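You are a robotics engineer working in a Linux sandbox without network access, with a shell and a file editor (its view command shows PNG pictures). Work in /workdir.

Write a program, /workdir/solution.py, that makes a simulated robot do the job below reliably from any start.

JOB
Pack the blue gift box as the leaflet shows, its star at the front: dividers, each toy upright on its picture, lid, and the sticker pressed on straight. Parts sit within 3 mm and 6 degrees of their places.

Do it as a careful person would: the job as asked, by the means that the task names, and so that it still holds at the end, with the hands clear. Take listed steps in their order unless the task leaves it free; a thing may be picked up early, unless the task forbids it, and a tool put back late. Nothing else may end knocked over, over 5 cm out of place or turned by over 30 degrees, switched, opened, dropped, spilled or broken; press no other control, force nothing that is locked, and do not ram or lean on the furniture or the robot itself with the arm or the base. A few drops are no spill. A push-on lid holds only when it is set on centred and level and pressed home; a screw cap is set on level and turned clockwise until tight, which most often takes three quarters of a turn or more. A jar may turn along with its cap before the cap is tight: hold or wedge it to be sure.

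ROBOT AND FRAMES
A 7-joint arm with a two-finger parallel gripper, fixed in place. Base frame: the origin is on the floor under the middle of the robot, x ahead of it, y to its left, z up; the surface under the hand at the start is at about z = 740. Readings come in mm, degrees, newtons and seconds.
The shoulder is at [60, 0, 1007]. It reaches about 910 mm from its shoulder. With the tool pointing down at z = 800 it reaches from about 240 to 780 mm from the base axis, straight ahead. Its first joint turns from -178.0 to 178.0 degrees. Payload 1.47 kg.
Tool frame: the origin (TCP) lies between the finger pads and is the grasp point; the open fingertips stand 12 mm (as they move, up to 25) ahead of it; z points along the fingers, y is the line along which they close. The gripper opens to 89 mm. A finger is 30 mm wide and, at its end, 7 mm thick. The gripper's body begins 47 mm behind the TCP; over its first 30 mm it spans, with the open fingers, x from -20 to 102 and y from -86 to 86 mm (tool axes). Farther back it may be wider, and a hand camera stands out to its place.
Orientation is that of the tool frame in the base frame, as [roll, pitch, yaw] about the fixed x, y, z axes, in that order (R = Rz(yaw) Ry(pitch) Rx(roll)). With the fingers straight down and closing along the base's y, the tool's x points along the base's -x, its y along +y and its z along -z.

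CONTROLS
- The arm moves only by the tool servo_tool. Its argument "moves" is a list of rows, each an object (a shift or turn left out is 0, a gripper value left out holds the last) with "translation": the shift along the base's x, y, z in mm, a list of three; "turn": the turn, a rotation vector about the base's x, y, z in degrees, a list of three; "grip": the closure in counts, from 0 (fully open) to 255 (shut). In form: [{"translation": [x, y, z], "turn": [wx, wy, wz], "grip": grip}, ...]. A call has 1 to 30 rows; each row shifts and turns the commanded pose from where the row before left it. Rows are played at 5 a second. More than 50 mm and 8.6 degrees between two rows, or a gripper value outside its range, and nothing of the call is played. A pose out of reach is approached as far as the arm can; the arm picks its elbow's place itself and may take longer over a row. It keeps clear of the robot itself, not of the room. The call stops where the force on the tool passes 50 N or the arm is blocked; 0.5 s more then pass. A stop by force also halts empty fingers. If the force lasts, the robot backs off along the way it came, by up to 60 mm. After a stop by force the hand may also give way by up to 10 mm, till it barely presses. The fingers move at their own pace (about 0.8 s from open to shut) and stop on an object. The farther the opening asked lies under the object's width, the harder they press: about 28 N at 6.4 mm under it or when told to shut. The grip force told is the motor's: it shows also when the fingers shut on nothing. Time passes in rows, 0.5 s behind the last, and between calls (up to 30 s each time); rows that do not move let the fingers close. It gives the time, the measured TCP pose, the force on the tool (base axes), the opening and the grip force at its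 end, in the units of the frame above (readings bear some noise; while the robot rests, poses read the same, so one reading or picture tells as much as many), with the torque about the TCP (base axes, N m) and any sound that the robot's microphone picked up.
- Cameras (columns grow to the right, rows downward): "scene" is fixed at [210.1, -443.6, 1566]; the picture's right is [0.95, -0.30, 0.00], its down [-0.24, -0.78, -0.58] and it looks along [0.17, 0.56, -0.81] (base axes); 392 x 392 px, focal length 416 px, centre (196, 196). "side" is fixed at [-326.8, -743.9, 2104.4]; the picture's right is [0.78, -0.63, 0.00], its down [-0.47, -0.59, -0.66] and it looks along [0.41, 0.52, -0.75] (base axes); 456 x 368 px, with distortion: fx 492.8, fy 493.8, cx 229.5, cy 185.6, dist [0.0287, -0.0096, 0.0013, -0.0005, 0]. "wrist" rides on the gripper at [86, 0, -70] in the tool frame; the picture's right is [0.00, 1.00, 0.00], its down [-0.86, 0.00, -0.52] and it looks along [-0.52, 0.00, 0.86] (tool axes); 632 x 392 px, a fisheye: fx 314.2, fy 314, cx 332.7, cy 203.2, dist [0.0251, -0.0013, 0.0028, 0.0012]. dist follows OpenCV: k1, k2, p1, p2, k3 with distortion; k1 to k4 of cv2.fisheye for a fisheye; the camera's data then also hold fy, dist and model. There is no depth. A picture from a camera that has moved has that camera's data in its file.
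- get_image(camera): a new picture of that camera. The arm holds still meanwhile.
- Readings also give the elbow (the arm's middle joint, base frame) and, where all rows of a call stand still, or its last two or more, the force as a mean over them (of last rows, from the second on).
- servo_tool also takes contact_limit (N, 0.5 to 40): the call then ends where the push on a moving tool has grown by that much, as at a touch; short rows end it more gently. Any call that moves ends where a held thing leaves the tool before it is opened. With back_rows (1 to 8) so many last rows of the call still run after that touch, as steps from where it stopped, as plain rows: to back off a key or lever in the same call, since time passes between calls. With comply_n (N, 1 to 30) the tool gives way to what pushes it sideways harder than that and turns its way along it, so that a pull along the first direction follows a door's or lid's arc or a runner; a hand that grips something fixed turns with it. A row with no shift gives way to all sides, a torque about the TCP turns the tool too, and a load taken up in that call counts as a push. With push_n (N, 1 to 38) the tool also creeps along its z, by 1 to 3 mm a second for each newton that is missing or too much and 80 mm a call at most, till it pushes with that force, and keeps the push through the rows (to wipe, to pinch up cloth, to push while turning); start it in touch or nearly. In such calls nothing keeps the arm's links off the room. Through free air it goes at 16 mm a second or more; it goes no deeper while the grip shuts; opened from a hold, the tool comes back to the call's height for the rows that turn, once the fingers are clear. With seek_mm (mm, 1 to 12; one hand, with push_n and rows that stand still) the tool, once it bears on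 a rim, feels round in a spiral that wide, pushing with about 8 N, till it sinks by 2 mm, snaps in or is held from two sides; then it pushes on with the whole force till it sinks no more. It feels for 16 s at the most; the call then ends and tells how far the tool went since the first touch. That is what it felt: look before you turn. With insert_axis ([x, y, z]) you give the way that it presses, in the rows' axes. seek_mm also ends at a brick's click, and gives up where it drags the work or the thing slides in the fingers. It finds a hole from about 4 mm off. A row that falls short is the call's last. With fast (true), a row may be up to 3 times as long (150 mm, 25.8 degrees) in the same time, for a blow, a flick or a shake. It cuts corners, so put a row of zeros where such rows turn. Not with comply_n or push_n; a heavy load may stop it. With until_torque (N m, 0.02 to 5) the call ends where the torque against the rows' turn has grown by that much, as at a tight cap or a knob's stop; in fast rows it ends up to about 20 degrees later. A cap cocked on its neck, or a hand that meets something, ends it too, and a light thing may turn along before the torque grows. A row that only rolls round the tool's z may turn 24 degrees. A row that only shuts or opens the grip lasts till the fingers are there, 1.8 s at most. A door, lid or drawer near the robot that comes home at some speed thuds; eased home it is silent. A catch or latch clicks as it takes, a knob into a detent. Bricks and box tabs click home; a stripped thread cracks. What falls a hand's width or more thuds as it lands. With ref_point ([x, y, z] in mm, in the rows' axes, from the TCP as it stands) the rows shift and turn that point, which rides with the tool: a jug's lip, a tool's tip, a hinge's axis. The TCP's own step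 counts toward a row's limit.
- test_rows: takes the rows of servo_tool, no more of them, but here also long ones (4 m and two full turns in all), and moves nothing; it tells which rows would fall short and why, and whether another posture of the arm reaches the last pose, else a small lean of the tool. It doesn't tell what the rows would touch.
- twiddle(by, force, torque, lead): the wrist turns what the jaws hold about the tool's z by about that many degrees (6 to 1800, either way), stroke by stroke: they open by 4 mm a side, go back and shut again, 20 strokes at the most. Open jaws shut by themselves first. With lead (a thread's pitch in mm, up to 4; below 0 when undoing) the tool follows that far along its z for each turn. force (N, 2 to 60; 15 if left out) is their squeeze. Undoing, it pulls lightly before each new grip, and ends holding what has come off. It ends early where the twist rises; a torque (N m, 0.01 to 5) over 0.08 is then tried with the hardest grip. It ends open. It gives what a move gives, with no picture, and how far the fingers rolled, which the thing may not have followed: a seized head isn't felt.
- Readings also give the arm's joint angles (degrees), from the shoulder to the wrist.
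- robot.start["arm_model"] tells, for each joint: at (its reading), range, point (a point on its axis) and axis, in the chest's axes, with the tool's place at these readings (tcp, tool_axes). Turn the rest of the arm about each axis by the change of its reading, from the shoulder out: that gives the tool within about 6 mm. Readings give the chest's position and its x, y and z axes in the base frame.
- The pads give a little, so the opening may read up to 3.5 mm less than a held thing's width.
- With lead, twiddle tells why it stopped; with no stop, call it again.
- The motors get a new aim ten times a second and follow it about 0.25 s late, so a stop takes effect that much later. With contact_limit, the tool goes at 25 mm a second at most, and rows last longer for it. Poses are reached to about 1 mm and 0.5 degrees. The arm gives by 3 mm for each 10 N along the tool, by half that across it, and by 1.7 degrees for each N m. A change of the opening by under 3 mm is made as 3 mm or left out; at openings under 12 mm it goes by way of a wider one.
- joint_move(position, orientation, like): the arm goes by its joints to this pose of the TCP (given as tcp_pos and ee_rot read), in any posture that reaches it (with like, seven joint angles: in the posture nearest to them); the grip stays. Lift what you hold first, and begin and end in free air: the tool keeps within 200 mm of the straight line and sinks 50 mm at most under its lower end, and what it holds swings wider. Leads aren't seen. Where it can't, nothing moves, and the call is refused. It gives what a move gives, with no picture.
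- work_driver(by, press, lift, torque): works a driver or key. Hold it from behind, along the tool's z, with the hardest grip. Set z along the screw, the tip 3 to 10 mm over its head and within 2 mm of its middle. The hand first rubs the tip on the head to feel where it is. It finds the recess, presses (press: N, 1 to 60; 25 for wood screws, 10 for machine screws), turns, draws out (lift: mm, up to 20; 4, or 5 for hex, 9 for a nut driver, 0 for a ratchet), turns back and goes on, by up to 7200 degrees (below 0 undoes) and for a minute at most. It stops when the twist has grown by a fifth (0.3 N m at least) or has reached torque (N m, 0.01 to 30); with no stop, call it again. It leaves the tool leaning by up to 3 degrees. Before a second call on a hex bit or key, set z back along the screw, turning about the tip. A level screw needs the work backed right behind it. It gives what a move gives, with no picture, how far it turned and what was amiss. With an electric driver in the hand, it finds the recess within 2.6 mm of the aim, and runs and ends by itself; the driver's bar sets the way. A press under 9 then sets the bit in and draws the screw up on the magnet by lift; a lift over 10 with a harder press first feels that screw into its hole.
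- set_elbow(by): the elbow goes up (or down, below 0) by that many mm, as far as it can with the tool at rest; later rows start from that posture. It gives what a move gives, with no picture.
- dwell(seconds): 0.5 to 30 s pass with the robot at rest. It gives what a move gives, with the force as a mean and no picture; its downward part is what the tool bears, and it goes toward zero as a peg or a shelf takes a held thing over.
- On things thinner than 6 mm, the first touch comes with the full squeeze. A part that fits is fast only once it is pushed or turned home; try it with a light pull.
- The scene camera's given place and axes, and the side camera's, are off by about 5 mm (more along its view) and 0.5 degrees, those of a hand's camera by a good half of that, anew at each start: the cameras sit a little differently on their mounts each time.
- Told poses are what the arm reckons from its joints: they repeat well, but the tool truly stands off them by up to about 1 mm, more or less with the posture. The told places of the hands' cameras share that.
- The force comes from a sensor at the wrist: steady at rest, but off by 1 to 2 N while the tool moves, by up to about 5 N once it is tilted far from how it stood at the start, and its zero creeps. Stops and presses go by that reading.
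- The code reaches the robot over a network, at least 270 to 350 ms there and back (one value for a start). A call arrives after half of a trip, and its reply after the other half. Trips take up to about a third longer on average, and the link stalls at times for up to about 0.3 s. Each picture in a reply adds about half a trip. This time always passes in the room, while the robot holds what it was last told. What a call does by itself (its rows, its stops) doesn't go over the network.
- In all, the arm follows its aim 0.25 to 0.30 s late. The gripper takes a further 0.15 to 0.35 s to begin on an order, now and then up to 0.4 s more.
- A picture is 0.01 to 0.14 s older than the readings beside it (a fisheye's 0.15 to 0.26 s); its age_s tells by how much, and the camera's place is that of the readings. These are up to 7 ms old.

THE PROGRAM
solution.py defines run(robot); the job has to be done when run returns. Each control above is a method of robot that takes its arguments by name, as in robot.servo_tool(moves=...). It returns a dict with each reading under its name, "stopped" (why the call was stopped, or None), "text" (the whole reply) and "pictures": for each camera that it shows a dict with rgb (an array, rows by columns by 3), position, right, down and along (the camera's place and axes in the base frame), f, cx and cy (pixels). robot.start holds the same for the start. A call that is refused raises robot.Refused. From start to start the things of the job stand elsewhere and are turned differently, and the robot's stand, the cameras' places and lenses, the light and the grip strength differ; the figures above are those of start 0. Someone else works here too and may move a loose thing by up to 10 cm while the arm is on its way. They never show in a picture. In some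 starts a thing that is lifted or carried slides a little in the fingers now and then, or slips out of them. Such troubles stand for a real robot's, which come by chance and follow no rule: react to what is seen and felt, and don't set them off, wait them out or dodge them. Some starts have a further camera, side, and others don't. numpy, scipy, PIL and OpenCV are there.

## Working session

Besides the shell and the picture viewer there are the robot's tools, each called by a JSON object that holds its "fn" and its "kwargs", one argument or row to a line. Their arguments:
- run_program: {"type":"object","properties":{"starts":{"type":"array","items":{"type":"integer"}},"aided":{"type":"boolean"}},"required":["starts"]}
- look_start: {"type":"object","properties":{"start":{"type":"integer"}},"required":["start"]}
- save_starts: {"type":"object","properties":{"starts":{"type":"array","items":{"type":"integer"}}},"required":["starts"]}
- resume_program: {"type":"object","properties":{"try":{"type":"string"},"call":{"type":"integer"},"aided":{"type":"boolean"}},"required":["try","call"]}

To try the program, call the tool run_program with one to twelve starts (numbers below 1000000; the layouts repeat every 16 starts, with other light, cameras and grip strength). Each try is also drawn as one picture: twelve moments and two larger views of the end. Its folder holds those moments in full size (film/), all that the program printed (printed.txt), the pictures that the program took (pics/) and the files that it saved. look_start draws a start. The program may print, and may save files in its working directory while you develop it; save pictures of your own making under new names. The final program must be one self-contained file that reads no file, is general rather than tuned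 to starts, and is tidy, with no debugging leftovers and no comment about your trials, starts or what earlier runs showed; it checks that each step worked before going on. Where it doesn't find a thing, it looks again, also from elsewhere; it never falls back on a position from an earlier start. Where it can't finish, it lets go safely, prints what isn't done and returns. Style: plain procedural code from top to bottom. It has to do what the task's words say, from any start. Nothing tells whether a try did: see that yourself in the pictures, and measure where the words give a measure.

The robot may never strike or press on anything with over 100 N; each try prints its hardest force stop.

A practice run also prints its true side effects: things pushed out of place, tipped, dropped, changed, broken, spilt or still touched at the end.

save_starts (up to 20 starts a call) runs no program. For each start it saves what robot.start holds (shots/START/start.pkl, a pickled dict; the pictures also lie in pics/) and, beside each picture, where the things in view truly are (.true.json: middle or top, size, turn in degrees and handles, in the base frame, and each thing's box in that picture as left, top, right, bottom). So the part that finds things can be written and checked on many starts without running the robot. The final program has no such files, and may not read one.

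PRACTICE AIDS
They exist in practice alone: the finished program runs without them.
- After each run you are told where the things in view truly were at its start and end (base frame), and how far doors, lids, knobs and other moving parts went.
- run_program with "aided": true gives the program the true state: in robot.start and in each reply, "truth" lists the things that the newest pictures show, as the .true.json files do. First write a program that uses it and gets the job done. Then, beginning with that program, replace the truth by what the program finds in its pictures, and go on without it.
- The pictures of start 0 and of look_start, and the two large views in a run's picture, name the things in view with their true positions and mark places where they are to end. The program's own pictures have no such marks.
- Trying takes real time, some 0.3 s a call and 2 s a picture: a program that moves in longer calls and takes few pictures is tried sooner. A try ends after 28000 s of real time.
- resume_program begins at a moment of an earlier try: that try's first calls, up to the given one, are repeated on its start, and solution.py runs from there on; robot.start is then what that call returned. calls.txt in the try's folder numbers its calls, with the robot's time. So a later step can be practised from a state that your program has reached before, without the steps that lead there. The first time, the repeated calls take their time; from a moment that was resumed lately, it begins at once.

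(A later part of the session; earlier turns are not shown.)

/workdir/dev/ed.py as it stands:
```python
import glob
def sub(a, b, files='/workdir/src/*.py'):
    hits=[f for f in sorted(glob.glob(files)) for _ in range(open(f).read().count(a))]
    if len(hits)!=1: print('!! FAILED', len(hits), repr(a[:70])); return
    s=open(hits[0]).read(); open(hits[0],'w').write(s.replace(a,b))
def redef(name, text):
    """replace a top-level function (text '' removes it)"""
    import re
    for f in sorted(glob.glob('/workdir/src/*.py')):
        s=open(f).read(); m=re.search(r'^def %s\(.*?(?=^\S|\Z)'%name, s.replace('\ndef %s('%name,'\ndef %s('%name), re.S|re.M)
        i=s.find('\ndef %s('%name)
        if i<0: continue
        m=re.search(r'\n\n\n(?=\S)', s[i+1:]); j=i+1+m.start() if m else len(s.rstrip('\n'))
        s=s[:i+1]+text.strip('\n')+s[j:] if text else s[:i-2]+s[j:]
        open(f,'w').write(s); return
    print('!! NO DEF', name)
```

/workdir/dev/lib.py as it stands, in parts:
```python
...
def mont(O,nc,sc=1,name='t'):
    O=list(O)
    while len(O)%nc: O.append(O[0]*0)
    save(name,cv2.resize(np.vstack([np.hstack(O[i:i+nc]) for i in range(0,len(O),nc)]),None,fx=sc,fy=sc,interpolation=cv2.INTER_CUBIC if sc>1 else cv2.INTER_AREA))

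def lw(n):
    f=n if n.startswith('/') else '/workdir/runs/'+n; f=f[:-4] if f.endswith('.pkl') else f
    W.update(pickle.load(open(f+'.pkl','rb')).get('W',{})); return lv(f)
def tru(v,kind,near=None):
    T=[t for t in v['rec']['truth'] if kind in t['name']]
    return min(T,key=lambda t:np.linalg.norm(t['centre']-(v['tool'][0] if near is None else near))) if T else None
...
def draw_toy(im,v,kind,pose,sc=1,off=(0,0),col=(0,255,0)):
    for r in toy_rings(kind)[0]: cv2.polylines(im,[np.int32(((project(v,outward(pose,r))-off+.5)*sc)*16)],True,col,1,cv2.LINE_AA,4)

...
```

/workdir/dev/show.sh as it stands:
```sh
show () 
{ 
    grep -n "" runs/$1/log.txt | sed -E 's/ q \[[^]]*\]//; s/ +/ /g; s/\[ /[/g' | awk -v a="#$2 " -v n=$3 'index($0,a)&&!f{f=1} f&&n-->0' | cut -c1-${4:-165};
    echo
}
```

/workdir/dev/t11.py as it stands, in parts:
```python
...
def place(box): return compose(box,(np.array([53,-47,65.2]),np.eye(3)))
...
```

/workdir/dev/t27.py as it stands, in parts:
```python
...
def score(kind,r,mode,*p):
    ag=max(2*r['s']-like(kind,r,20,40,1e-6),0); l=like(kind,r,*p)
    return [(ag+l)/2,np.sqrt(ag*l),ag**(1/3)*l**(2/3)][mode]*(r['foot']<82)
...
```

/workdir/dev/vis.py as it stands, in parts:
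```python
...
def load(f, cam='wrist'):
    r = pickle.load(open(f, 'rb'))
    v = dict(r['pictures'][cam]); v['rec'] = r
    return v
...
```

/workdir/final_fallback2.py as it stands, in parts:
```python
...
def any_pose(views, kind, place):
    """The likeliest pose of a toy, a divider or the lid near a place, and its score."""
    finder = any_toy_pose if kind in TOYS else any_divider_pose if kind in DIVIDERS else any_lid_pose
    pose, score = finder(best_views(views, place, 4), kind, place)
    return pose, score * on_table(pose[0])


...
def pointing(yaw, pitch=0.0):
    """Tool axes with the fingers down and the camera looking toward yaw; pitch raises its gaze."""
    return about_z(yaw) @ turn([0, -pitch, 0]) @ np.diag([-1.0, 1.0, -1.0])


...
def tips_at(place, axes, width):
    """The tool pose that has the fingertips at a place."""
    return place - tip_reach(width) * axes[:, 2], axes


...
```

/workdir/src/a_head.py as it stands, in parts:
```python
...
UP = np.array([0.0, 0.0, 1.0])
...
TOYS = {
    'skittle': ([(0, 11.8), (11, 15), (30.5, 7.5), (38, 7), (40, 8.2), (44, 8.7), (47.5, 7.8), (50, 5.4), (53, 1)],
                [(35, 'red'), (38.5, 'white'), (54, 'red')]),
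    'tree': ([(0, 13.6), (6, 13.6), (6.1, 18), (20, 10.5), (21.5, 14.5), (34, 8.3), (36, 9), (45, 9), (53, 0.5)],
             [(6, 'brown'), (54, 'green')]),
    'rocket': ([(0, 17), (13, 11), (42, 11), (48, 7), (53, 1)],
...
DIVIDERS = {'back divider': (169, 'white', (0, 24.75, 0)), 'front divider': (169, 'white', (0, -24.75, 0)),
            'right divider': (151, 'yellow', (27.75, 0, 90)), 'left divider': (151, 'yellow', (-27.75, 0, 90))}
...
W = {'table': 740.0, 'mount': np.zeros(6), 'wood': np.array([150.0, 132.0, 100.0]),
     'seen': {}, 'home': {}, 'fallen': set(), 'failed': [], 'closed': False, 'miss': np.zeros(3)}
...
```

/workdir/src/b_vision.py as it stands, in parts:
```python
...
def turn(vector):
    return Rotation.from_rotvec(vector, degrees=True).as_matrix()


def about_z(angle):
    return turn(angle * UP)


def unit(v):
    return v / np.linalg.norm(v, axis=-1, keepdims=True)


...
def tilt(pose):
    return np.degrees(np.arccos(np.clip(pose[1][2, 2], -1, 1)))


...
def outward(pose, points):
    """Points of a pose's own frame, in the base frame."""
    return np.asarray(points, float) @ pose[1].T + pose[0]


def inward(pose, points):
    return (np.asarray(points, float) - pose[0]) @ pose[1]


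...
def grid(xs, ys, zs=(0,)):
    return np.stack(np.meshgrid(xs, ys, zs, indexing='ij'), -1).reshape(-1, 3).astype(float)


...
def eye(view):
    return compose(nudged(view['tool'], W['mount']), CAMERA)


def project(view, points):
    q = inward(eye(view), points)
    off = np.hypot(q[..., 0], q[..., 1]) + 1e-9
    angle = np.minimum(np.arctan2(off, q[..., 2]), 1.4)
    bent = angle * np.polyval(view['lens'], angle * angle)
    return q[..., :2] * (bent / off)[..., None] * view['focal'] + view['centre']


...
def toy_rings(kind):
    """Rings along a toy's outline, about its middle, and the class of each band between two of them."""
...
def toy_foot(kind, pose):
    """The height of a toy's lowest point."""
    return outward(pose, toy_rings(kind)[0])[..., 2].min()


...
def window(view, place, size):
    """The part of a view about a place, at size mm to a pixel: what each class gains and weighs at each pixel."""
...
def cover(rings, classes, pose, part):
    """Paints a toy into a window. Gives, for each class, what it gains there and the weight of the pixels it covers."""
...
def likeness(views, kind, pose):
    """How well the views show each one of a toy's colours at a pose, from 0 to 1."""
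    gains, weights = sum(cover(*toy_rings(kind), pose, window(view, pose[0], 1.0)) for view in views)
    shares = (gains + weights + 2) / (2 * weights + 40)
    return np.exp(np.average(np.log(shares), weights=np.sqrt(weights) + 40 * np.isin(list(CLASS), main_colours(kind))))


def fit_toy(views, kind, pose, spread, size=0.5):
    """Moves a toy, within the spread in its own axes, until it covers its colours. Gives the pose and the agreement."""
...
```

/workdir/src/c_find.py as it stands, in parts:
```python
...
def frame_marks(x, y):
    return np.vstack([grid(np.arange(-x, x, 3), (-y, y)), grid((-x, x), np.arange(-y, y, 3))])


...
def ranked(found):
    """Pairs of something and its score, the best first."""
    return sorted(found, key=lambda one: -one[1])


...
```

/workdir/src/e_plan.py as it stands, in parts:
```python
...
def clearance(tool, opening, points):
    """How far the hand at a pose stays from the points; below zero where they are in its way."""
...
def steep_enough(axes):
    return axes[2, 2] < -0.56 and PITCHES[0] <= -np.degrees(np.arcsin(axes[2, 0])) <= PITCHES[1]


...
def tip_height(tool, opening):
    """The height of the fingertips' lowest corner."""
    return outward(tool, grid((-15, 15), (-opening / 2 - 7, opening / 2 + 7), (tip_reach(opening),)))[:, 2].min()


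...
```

View /workdir/v/t.png

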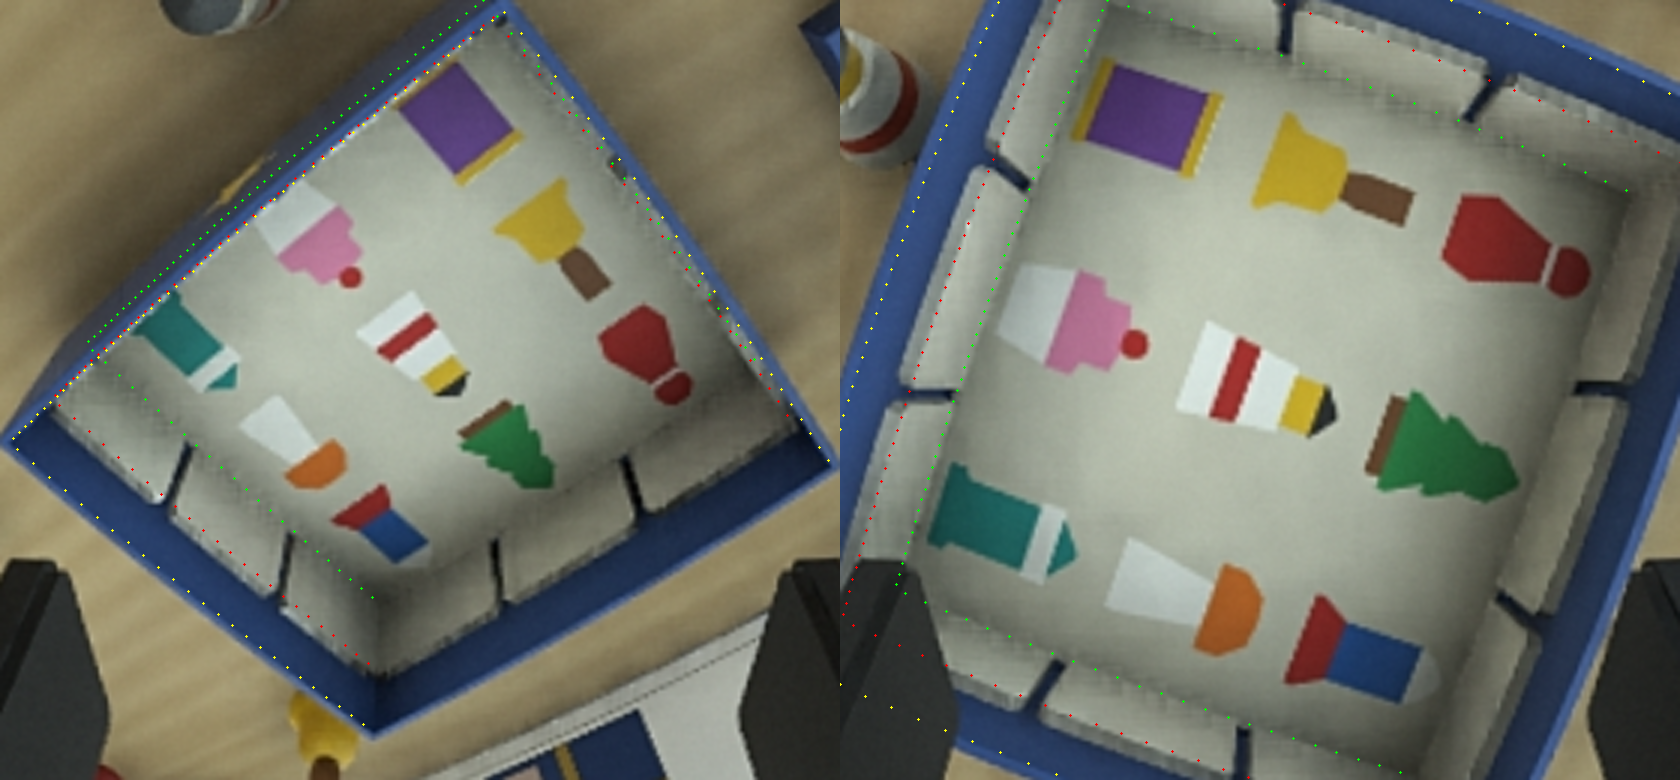

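```bash
cd /workdir; source dev/show.sh; show 051_start272 388 14 200; show 051_start275 345 14 200;  show 051_start273 466 22 200; show 051_start274 320 22 200
```

```text
531:#388 p062 views_about<search<recover 
532: any_pose skittle [494. 102. 770.4] -> [493.9 102.2 769.8] [-1.9 54.3 -89.1] 0.82
533: #389 766s grip<open_to<right_toy [482.2, 101.3, 893.8] F [-0.1, 0.2, 0.2] w 25.2
534: #390 767s move<lift<travel [482.1, 101.6, 929.9] F [-0.5, -0.2, 0.1] w 25.2
535: #391 771s swing<travel<seize [494.4, 97.9, 929.3] F [-0.2, -0.1, 0.2] w 25.2
536: #392 772s move<travel<seize [494.2, 97.1, 872.0] F [-0.7, 0.1, 0.7] w 25.2
537: #393 773s move<seize<take [494.5, 97.8, 840.9] F [-0.5, -0.1, 0.5] w 25.2
538: #394 775s seize<take<take [494.3, 98.2, 818.5] F [-1.3, 0.1, 1.4] w 25.2 STOP 7: the force on the tool changed by
539:TROUBLE the fingers met something at the skittle
540: #395 777s grip<open_to<let_go [494.2, 98.1, 818.4] F [-0.7, -0.2, 0.6] w 35.2
541: #396 778s move<lift<let_go [494.2, 98.1, 845.6] F [-0.4, -0.4, 0.5] w 35.2
542: #397 780s move<lift<let_go [493.6, 97.8, 896.0] F [-0.7, -0.2, 0.7] w 35.2
543: #398 781s grip<open_to<locate [493.8, 97.8, 895.7] F [-0.6, -0.1, 0.4] w 88.8
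544: #399 782s move<lift<travel [494.4, 97.9, 929.7] F [-0.5, 0.0, 0.3] w 88.8

487:#345 p058 views_about<search<recover 
488: any_pose tree [310.4 599.8 770.1] -> [310.8 600. 770. ] [35.3 -49.7 -115.8] 0.85
489: #346 714s grip<open_to<right_toy [304.7, 584.6, 900.2] F [-0.4, -0.3, -0.3] w 36.0
490: #347 715s move<lift<travel [304.3, 584.8, 929.4] F [-0.5, 0.0, -0.4] w 36.0
491: #348 720s swing<travel<seize [296.8, 596.9, 928.5] F [-0.3, -0.3, -0.6] w 36.0
492: #349 722s move<travel<seize [296.9, 596.6, 863.1] F [-0.7, -0.3, -0.1] w 36.0
493: #350 723s move<seize<take [297.1, 597.2, 831.5] F [-0.3, -0.3, -0.7] w 36.0
494: #351 725s seize<take<take [300.1, 597.8, 819.1] F [-0.7, -0.7, 0.2] w 36.0 STOP 5: the force on the tool changed by
495:TROUBLE the fingers met something at the tree
496: #352 726s grip<open_to<let_go [300.1, 597.7, 819.1] F [-0.4, -0.6, -0.4] w 46.1
497: #353 728s move<lift<let_go [300.3, 597.0, 846.9] F [-0.6, 0.0, -0.3] w 46.1
498: #354 729s move<lift<let_go [299.8, 597.3, 896.7] F [-0.3, -0.4, -0.9] w 46.1
499: #355 732s grip<open_to<locate [299.9, 597.6, 896.9] F [-0.4, -0.1, -0.2] w 88.8
500: #356 734s move<travel<locate [295.8, 601.0, 921.5] F [-0.4, -0.1, -0.6] w 88.8

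655:#466 p080 views_about<search<recover 
656: any_pose skittle [476. 270.1 771.2] -> [475.9 270.5 771.2] [-10. 5.5 -0.4] 0.68
657: #467 960s grip<open_to<locate [465.0, 264.0, 896.5] F [0.2, -0.5, 0.6] w 60.1
658: #468 962s move<lift<travel [464.9, 263.9, 931.0] F [0.3, -0.2, 0.9] w 60.1
659: #469 965s swing<travel<locate [458.9, 206.6, 930.2] F [0.2, -0.2, 0.9] w 60.1
660: #470 966s move<travel<locate [459.7, 206.5, 858.3] F [0.7, -0.2, 0.6] w 60.1
661:#471 p081 locate<find_toy<pack_toy 
662: refit skittle [476.9 273.7 770.1] [0. 0. 0.] d [1. 3.2 0. ] q 0.59 TRUE [478.0, 272.0, 770.0] 40.0 tilt 0
663: refit box [441.8 196.7 740.1] [0. 0. -75.1] d [0. 0.4 0. ] q 0.97 TRUE [442.0, 195.0, 771.0] -75.0 tilt 0
664: find_toy skittle 10.7 ERR [-9.8 4.3] true [-9.6 5.1]
665: #472 969s grip<open_to<pack_toy [458.8, 206.4, 858.2] F [0.3, -0.1, 0.6] w 24.8
666: #473 970s move<travel<seize [473.9, 262.3, 864.3] F [-0.1, -0.5, 0.3] w 24.8
667: #474 972s move<seize<take [473.8, 263.0, 832.0] F [0.3, -0.4, 0.4] w 24.8
668: #475 974s seize<take<take [474.5, 261.9, 817.5] F [-0.2, -0.8, 1.5] w 24.8 STOP 6: the force on the tool changed by
669:TROUBLE the fingers met something at the skittle
670: #476 975s grip<open_to<let_go [473.8, 262.5, 818.5] F [0.1, 0.1, 2.8] w 34.9
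671: #477 976s move<lift<let_go [473.6, 262.0, 844.9] F [0.1, -0.2, 0.5] w 34.9
672: #478 978s move<lift<let_go [473.4, 261.8, 895.6] F [0.3, -0.2, 0.5] w 34.9
673: #479 980s grip<open_to<locate [473.8, 261.9, 895.6] F [0.4, -0.1, 0.6] w 60.1
674: #480 981s move<lift<travel [473.2, 262.0, 930.6] F [-0.1, -0.5, 1.0] w 60.1
675: #481 986s swing<travel<locate [493.4, 338.6, 929.9] F [0.2, -0.1, 0.6] w 60.1
676: #482 988s move<travel<locate [493.5, 337.7, 858.5] F [0.3, 0.2, 1.3] w 60.1

447:#320 p052 views_about<search<recover 
448: any_pose skittle [316.2 579.1 779.1] -> [322.8 570.7 792.7] [137.3 83.1 102.5] 0.88
449: #321 641s grip<open_to<right_toy [309.0, 566.5, 893.0] F [-0.2, -1.3, -0.4] w 44.4
450: #322 642s move<lift<travel [309.1, 566.5, 930.3] F [-0.1, -1.4, 0.0] w 44.4
451: #323 649s swing<travel<seize [292.6, 571.0, 929.7] F [-0.8, -1.1, 0.1] w 44.4
452: #324 651s move<travel<seize [293.0, 571.4, 890.6] F [-1.0, -1.2, -0.2] w 44.4
453: #325 653s move<seize<take [293.4, 570.6, 857.7] F [-1.0, -1.3, -0.1] w 44.4
454: #326 656s seize<take<take [300.9, 580.6, 815.4] F [-0.2, -0.2, 1.4] w 44.4
455: #327 661s grip<seize<take [299.3, 580.9, 815.8] F [-0.9, -0.4, 3.0] w 32.6
456: #328 663s move<lift<take [299.7, 580.1, 844.6] F [-0.9, -1.7, -1.0] w 31.1
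457: #329 664s move<lift<take [300.1, 579.6, 895.1] F [-0.9, -1.2, -2.7] w 31.1
458: #330 670s carry<carry<travel [407.1, 240.5, 894.5] F [-0.3, 0.6, -4.0] w 31.4
459: #331 672s move<travel<set_down [409.4, 239.7, 859.4] F [-0.6, 0.3, -0.8] w 31.4
460: #332 673s move<set_down<right_toy [408.7, 239.7, 835.0] F [-0.6, 0.4, -0.2] w 32.9
461: #333 675s move<sink<set_down [408.6, 239.6, 817.6] F [-0.7, -0.1, -0.7] w 31.4 STOP 9: the force on the tool changed by
462: sink 42.7
463: #334 677s grip<set_down<right_toy [408.6, 239.6, 817.6] F [-0.3, 0.3, -1.4] w 47.4
464: #335 678s move<lift<let_go [408.6, 239.6, 845.3] F [-0.4, 0.1, -1.6] w 47.4
465: #336 680s move<lift<let_go [408.4, 239.2, 895.4] F [-0.6, 0.2, -1.4] w 47.4
466: #337 681s grip<open_to<locate [408.9, 239.4, 895.3] F [-0.3, 0.3, -1.5] w 88.8
467: #338 682s move<lift<travel [408.8, 239.6, 929.8] F [-0.3, 0.2, -1.5] w 88.8
468: #339 687s swing<travel<locate [268.7, 598.6, 929.7] F [-0.3, -0.9, -0.3] w 88.8
```

```bash
cd /workdir; cp -r src src_bak6; cd dev; cat > cases.py <<'E'
from t32 import *
C=[('051_start272',59,'skittle'),('051_start273',77,'skittle'),('051_start274',49,'skittle'),('051_start275',55,'tree'),('050_start270',135,'skittle')]
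out=[]
for run,k,kind in C:
    V=[lw(f'{run}/p{j:03d}') for j in range(k,k+4)]; t=tru(V[-1],kind)
    P,s=any_pose(V,kind,np.array(t['centre'])); box=W['seen']['box']; W['failed']=[]
    if tilt(P)<22: P=(np.append(t['centre'][:2],770.),np.eye(3))
    print(run,kind,inward(box,P[0]),box[1].T@P[1][:,2],round(tilt(P)),toy_foot(kind,P),s)
    out.append((run,kind,P,{k:v for k,v in W.items()}))
pickle.dump(out,open('cases.pkl','wb'))
E
python3 cases.py
```

```text
051_start272 skittle [58.81  3.19 30.03] [0.81 0.   0.58] 54 744.8067444144573 0.8164203344424589
051_start273 skittle [-63.35  54.75  29.9 ] [0. 0. 1.] 0 744.0 0.6753830556051249
051_start274 skittle [22.3  62.58 38.39] [ 0.08  0.15 -0.99] 170 751.7077810994432 0.918999565843207
051_start275 tree [-6.31 55.12 29.98] [-0.75  0.45  0.49] 61 743.7449639072894 0.847798470617683
050_start270 skittle [-58.44  -5.01  22.94] [-0.82 -0.53  0.21] 78 745.1274404184044 0.8195691740410207
```

```bash
cd /workdir/dev; grep -n "p04[4-9]\|p05[0-3]\|any_pose" ../runs/051_start274/log.txt | cut -c1-150 | head -30; cat > t55.py <<'E'
from t32 import *
run,k,kind='051_start274',49,'skittle'
V=[lw(f'{run}/p{j:03d}') for j in range(k,k+4)]; t=tru(V[-1],kind); print(t)
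P,s=any_pose(V,kind,np.array(t['centre'])); P2,s2=any_pose(V,kind,np.array([316.2,579.1,779.1])); print(P[0],tilt(P),s,P2[0],tilt(P2),s2)
O=[]
for pose in (P,P2):
  for v in V:
    c=project(v,P2[0]); x,y=np.clip(c-[60,60],0,[632-120,392-120]).astype(int)
    im=cv2.resize(v['raw'][y:y+120,x:x+120],None,fx=3,fy=3,interpolation=cv2.INTER_CUBIC)
    draw_toy(im,v,kind,pose,3,(x,y)); O.append(im)
mont(O,4,1)
E
python3 t55.py
```

```text
284:    any_pose rocket [477.  360.  766.1] -> [485.  345.3 757.8] [-140.9   38.1  176.7] 0.15
285:    any_pose rocket [351.  543.  766.1] -> [326.1 538.5 770.9] [0. 0. 0.] 0.56
286:    any_pose rocket [306.  657.  766.1] -> [295.2 787.5 797.5] [73.8 68.1 19.7] 0.17
287:    any_pose rocket [273.  651.  766.1] -> [244.7 637.8 767.1] [  5.   -3.4 -93.2] 0.06
288:    any_pose rocket [342.  294.  766.1] -> [358.6 297.1 890.5] [ 38.7  72.5 110.2] 0.00
289:    any_pose rocket [ 60.  756.  766.1] -> [ 80.1 746.1 770.7] [163.3  37.9 128.6] 0.14
290:    any_pose rocket [324.7 548.8 766.1] -> [326.2 538.6 770.4] [-0.9  0.   0. ] 0.57
291:    any_pose rocket [425.  162.5 766.1] -> [380.5 138.1 776.7] [ 59.5  63.9 141.4] 0.07
292:    any_pose rocket [326.1 544.9 770.1] -> [326.2 538.5 770.1] [-0.9  0.   0. ] 0.57
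293:    any_pose rocket [290.1 587.1 770.1] -> [181.1 665.6 797.7] [127.7   7.5  66. ] 0.12
294:    any_pose rocket [254.1 629.4 770.1] -> [242.6 636.8 767.1] [-3.8 -7.4  0.3] 0.06
295:    any_pose rocket [288.4 512.8 770.1] -> [326.2 538.4 770.3] [-0.7 -0.2 -0. ] 0.57
296:    any_pose rocket [252.4 555.  770.1] -> [265.1 558.1 768. ] [-5.4 11.2 -0.2] 0.05
297:    any_pose rocket [216.4 597.3 770.1] -> [180.3 662.6 800.8] [-130.   -25.5  -96.9] 0.12
298:    any_pose rocket [250.7 480.7 770.1] -> [199.6 506.6 784.1] [ 4.5 27.4 12. ] 0.05
299:    any_pose rocket [214.7 522.9 770.1] -> [187.2 661.4 803.9] [160.8  73.2  50. ] 0.16
300:    any_pose rocket [178.7 565.2 770.1] -> [183.9 670.9 768. ] [ 51.6 -35.2 -91.2] 0.25
316:    any_pose rocket [326.2 538.4 770.3] -> [326.2 538.5 770.4] [-0.1  0.   0. ] 0.52
403:#292 p044 locate<find_box<recover 
408:#296 p045 views_about<outlooks<search 
411:#299 p046 views_about<outlooks<search 
414:#302 p047 views_about<outlooks<search 
417:#305 p048 views_about<outlooks<search 
418:    any_pose skittle [336.  291.  766.1] -> [398.7 303.9 879.8] [-11.   63.8  85.8] 0.00
419:    any_pose skittle [249.  636.  766.1] -> [258.8 632.2 750.3] [-115.4   64.2  -68.3] 0.15
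420:    any_pose skittle [309.  669.  766.1] -> [258.4 632.  750.8] [-101.7  -16.2  -38.6] 0.15
421:    any_pose skittle [318.  579.  766.1] -> [316.2 579.1 779.1] [178.1  16.9 179.7] 0.90
422:    any_pose skittle [339.  552.  766.1] -> [322.4 570.6 792.1] [126.4  84.3  90.7] 0.86
423:    any_pose skittle [345.  264.  766.1] -> [411.3 290.3 866.9] [-177.1   42.1   89.8] 0.00
424:    any_pose skittle [282.7 600.7 766.1] -> [322.4 570.7 792.3] [ -99.1  -61.8 -117.5] 0.86
{'name': 'wooden skittle', 'centre': [322.0, 571.0, 792.0], 'size': [30.0, 30.0, 53.0], 'yaw': 54.0, 'tilt': 94, 'foot_top_z': [771.0, 813.0]}
[314.54 579.14 778.49] 170.29265775703752 0.918999565843207 [322.77 570.73 792.71] 95.07431111346209 0.8801461137482501
```

View /workdir/v/t.png

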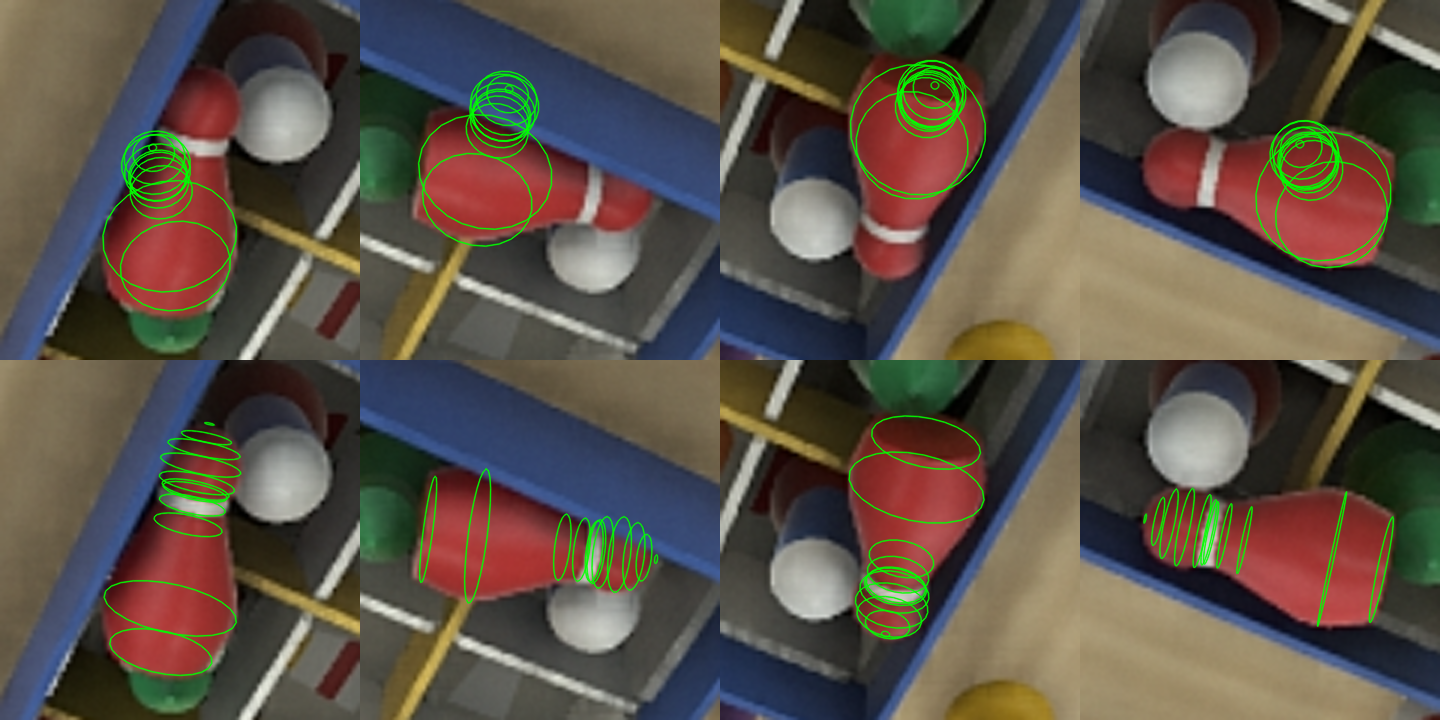

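```bash
cd /workdir/dev; cat t52.py; python3 - <<'E'
from ed import *
redef('any_toy_pose','''
def any_toy_pose(views, kind, place):
    """The best fit of a toy about the first view's line of sight to a place, and its score."""
    rings, classes = toy_rings(kind)
    camera = eye(views[0])[0]
    leans = [about_z(yaw) @ turn([0, lean, 0]) for lean, step in ((0, 360), (45, 45), (90, 30), (135, 45), (180, 360))
             for yaw in range(0, 360, step)]

    def rated(poses, spot):
        parts = [window(view, spot, 2.0) for view in views]
        return [(pose, sum(cover(rings[:, ::2], classes, pose, part)[0].sum() for part in parts)) for pose in poses]

    starts = []
    for height in (14, 32, 50, 70, 95):
        spot = place + (camera - place) * (W['table'] + height - place[2]) / (camera[2] - place[2])
        starts += rated([(spot + shift * axes[:, 2], axes) for axes in leans for shift in (-7, 7)], spot)
    fits = [fit_toy(views, kind, pose, (20, 20, 20, 40, 40, 0), 1.5)[0] for pose, _ in ranked(starts)[:6]]
    pose = ranked(rated([fit], fit[0])[0] for fit in fits)[0][0]
    pose, agreement = fit_toy(views, kind, pose, (20, 20, 20, 40, 40, 0), 0.7)
    return pose, np.sqrt(max(agreement, 0.05) * likeness(views, kind, pose)) * (toy_foot(kind, pose) < W['table'] + 82)
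''')
E
python3 cases.py
```

```text
from t32 import *
def groups():
    for d in sorted(glob.glob('/workdir/runs/049_start*')+glob.glob('/workdir/runs/05[0-9]_start*')):
        run=d.split('/')[-1]; pics=[]; seen=set()
        for l in open(d+'/log.txt'):
            m=re.match(r'#\d+ (p\d+) (\S+)',l)
            if m: pics.append((m[1],m[2]))
            m=re.match(r'\s+any_pose (\w+) \[(.*?)\]',l)
            if m and m[1] in TOYS and len(pics)>=4 and all('views_about<search' in p[1] for p in pics[-4:]):
                place=np.array(m[2].split(),float); key=(m[1],tuple((place[:2]/15).round()))
                if key not in seen: yield run,m[1],[p[0] for p in pics[-4:]],place
                seen.add(key); pics=[]
w0=window
def w1(view, place, size):
    part=w0(view,place,size); d=CLASS['dark']; b=CLASS['blue']
    dark=(part['gains'][d]+part['weights'][d])/2
    if MODE==1: part['gains'][b]+=dark; part['weights'][b]-=dark
    if MODE==2:
        for k in range(len(CLASS)):
            if k not in (d,CLASS['white']): part['gains'][k]+=dark; part['weights'][k]-=dark
    return part
import lib; lib.window=w1
par=int(sys.argv[1])
for i,(run,kind,ps,place) in enumerate(groups()):
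    if i%2!=par: continue
    V=[lw(f'{run}/{p}') for p in ps]; T=[t for v in V for t in v['rec']['truth'] if kind in t['name']]
    t=T[0] if T else dict(centre=np.zeros(3),tilt=-1); s=''
    true=np.linalg.norm((place-t['centre'])[:2])<30
    for MODE in (0,1,2):
        P,q=any_pose(V,kind,place); s+=f" | {q:.2f} e{np.linalg.norm(P[0]-t['centre']):.0f} t{tilt(P):.0f}"
    print('TRUE ' if true else 'false',run[-3:],ps[0],kind,'box'*bool(within_box(place)),t['tilt'],s,flush=True)
051_start272 skittle [58.87  3.28 29.98] [ 0.8  -0.01  0.59] 54 744.5375282747052 0.8213920071650884
051_start273 skittle [-63.35  54.75  29.9 ] [0. 0. 1.] 0 744.0 0.6753830556051249
051_start274 skittle [33.8  63.47 52.11] [ 0.96  0.26 -0.1 ] 96 778.8967616313427 0.8886556699625837
051_start275 tree [-6.05 55.42 30.08] [-0.74  0.45  0.5 ] 60 743.7880974320329 0.8470504473960426
050_start270 skittle [-58.36  -4.76  22.95] [-0.82 -0.54  0.19] 79 745.3668707006457 0.8182836098581746
```

```bash
cd /workdir/dev; python3 - <<'E'
from ed import *
redef('obstacles','''
def obstacles(kind, near):
    """Points on what stands about a place, apart from the thing of this kind, from its upper outlines down."""
    shapes = {'box': np.vstack([frame_marks(88, 79) + 62 * UP, frame_marks(85, 76) + 62 * UP, frame_marks(82, 73) + 40 * UP]),
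              'lid': np.vstack([frame_marks(45, 10) + 44 * UP, grid(range(-91, 92, 13), range(-81, 82, 9), (22,))]),
              'sticker': np.vstack([frame_marks(22, 28), grid(range(-56, 57, 14), range(-3, 108, 11))]),
              'leaflet': np.vstack([grid(range(-230, 231, 20), (0.3 * z - 150,), (z,)) for z in range(50, 301, 50)]),
              **{name: frame_marks(length / 2, 1.5) for name, (length, _, _) in DIVIDERS.items()},
              **{name: toy_rings(name)[0][1:, ::2].reshape(-1, 3) for name in TOYS}}
    rack = grid(range(-48, 49, 12), (-17, -6, 6, 17), (-23,))
    tops = np.vstack([outward(pose, shapes[name]) for name, pose in W['seen'].items() if name != kind]
                     + [outward(pose, rack) for name, pose in W['home'].items() if name in DIVIDERS])
    distances = np.linalg.norm((tops - near)[:, :2], axis=1)
    points = np.vstack([tops[distances < (45 if drop % 12 else 130 if drop else 400)] - drop * UP for drop in range(0, 60, 3)])
    return points[points[:, 2] > W['table'] + 4]
''')
E
cat > t56.py <<'E'
from t32 import *
def toy_skin(kind):
    outline = np.array(TOYS[kind][0]); heights = np.union1d(outline[:, 0], np.arange(outline[-1, 0]))
    circle = np.array([about_z(angle)[:, 0] for angle in range(0, 360, 6)])
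    return (np.interp(heights, *outline.T)[:, None, None] * circle + (heights - 26)[:, None, None] * UP).reshape(-1,3)
def tight(kind,pose,around,seed=0,verbose=True):
    skin=outward(pose,toy_skin(kind)); rng=np.random.default_rng(seed)
    near=around[np.linalg.norm((around-pose[0])[:,:2],axis=1)<130]
    def hold(v):
        axes=pointing(v[0],v[1])@turn([v[2],0,0])
        if not steep_enough(axes): return None,-1e4
        tips=pose[0]+axes@[v[3],0,v[4]]
        x,y,z=inward((tips,axes),skin).T
        inside=np.minimum(15-abs(x),-z)
        if inside.max()<4.5: return None,-1e3+inside.max()
        up=unit(UP-axes[:,1]*axes[2,1])@axes
        swept=np.max([np.minimum(15-abs(x-s*up[0]),s*up[2]-z) for s in (0,8,16,24)],axis=0)>-1
        width=np.ptp(y[inside>0]); wedge=(width-np.ptp(y[inside>4]))/8
        s=np.degrees(np.arcsin(abs(axes[:,1]@pose[1][:,2]))); skew=min(s,90-s)
        opening=np.ptp(y[swept])+4
        tool=tips_at(tips+axes[:,1]*(y[swept].max()+y[swept].min())/2,axes,opening)
        gap=min(clearance(tool,opening,near),tip_height(tool,opening)-W['table']-4)
        cost=10*max(4-gap,0)**1.5+200*max(wedge-.1,0)**1+skew**2/15+(180-tilt(tool))/4+10*max(14-width,0)+ (opening-width)
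        return (tool,opening,dict(gap=gap,wedge=wedge,skew=skew,width=width,opening=opening,lean=180-tilt(tool),pitch=v[1],side=v[2],tip=tip_height(tool,opening)-W['table'])),-cost
    X=rng.uniform([0,-50,-30,-30,-20],[360,45,30,30,25],(3000,5))
    pop=ranked((v,hold(v)[1]) for v in X)
    for keep,rounds,sig in ((40,40,1),(12,120,.5),(4,200,.25)):
        new=[]
        for v,s in pop[:keep]:
            for _ in range(rounds):
                w=v+rng.normal(0,sig,5)*[10,10,6,4,4]; q=hold(w)[1]
                if q>s: v,s=w,q
            new.append((v,s))
        pop=ranked(new)
    h,s=hold(pop[0][0]); return h,s
if __name__=='__main__':
  for run,kind,P,w in pickle.load(open('cases.pkl','rb')):
    W.update(w); around=obstacles(kind,P[0])
    for seed in (0,1):
        t=time.time(); h,s=tight(kind,P,around,seed); print(run,kind,len(around),round(s),' '.join(f'{k} {v:.2f}' for k,v in h[2].items()),f'{time.time()-t:.0f}s')
E
python3 t56.py
```

```text
051_start272 skittle 7372 -10 gap 3.68 wedge 0.10 skew 3.10 width 17.36 opening 21.36 lean 13.68 pitch -4.00 side 13.09 tip 32.92 5s
051_start272 skittle 7372 -10 gap 3.87 wedge 0.11 skew 4.00 width 17.34 opening 21.34 lean 13.62 pitch -1.14 side 13.57 tip 34.15 5s
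051_start273 skittle 6758 -7 gap 3.99 wedge 0.07 skew 4.78 width 17.33 opening 21.33 lean 4.79 pitch -0.30 side 4.78 tip 42.76 5s
051_start273 skittle 6758 -6 gap 4.08 wedge 0.10 skew 4.21 width 17.35 opening 21.35 lean 4.91 pitch 2.52 side -4.21 tip 42.53 5s
051_start274 skittle 8041 -57 gap 3.37 wedge 0.22 skew 14.24 width 28.81 opening 32.88 lean 38.57 pitch -11.98 side 36.94 tip 40.50 9s
051_start274 skittle 8041 -54 gap 2.39 wedge 0.20 skew 3.55 width 29.57 opening 33.90 lean 31.51 pitch 3.41 side -31.35 tip 41.60 9s
051_start275 tree 7071 -177 gap -1.42 wedge 0.31 skew 1.46 width 18.07 opening 23.46 lean 15.89 pitch 9.66 side -12.68 tip 30.69 5s
051_start275 tree 7071 -173 gap -1.94 wedge 0.20 skew 0.45 width 18.03 opening 22.86 lean 17.22 pitch 12.38 side -12.06 tip 30.49 5s
050_start270 skittle 7241 -215 gap -3.48 wedge 0.12 skew 5.33 width 29.82 opening 33.85 lean 1.00 pitch 0.99 side 0.12 tip 19.43 6s
050_start270 skittle 7241 -207 gap -3.28 wedge 0.12 skew 5.85 width 29.79 opening 33.83 lean 0.88 pitch -0.88 side 0.05 tip 19.64 5s
```

```bash
cd /workdir/dev; sed -i 's/cost=10\*max(4-gap,0)\*\*1.5+/cost=10*max(4-gap,0)**1.5+GW*max(1-gap,0)+/; s/^def toy_skin/GW=float(sys.argv[1]) if len(sys.argv)>1 else 100\ndef toy_skin/; s/for run,kind,P,w in pickle.load(open(.cases.pkl.,.rb.)):/for run,kind,P,w in pickle.load(open("cases.pkl","rb"))[3:]:/; s/for seed in (0,1)/for seed in (0,1,2,3)/' t56.py; python3 t56.py 100 & python3 t56.py 400 > /tmp/o2; wait; cat /tmp/o2
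```

```text
051_start275 tree 7071 -263 gap 0.66 wedge 0.89 skew 3.13 width 17.75 opening 23.46 lean 13.12 pitch -4.23 side 12.43 tip 32.91 6s
051_start275 tree 7071 -283 gap 1.12 wedge 1.10 skew 16.35 width 22.97 opening 27.90 lean 42.83 pitch -41.43 side -12.02 tip 29.58 6s
051_start275 tree 7071 -271 gap 1.16 wedge 0.88 skew 28.99 width 23.02 opening 28.51 lean 21.59 pitch 21.58 side -0.64 tip 32.83 6s
051_start275 tree 7071 -268 gap 1.11 wedge 1.12 skew 7.55 width 17.22 opening 21.89 lean 21.18 pitch -12.92 side 16.93 tip 32.23 5s
050_start270 skittle 7241 -379 gap 1.13 wedge 1.52 skew 22.91 width 19.64 opening 25.66 lean 18.19 pitch 15.97 side 8.83 tip 25.56 4s
050_start270 skittle 7241 -434 gap 0.43 wedge 1.39 skew 24.65 width 21.49 opening 27.19 lean 20.47 pitch -18.11 side -9.71 tip 24.35 5s
050_start270 skittle 7241 -407 gap 1.07 wedge 1.67 skew 22.19 width 19.46 opening 25.42 lean 17.51 pitch -14.66 side -9.68 tip 25.30 5s
050_start270 skittle 7241 -419 gap 0.85 wedge 1.60 skew 24.00 width 20.87 opening 26.35 lean 18.70 pitch 16.17 side 9.52 tip 25.09 5s
051_start275 tree 7071 -316 gap 1.03 wedge 0.98 skew 34.99 width 17.34 opening 24.48 lean 3.53 pitch -3.51 side -0.43 tip 40.76 6s
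051_start275 tree 7071 -361 gap 1.12 wedge 1.13 skew 38.58 width 17.15 opening 24.01 lean 1.66 pitch -0.22 side -1.65 tip 41.07 6sTraceback (most recent call last):
  File "/workdir/dev/t56.py", line 41, in <module>
    t=time.time(); h,s=tight(kind,P,around,seed); print(run,kind,len(around),round(s),' '.join(f'{k} {v:.2f}' for k,v in h[2].items()),f'{time.time()-t:.0f}s')
                                                                                                                         ~^^^
TypeError: 'NoneType' object is not subscriptable
```

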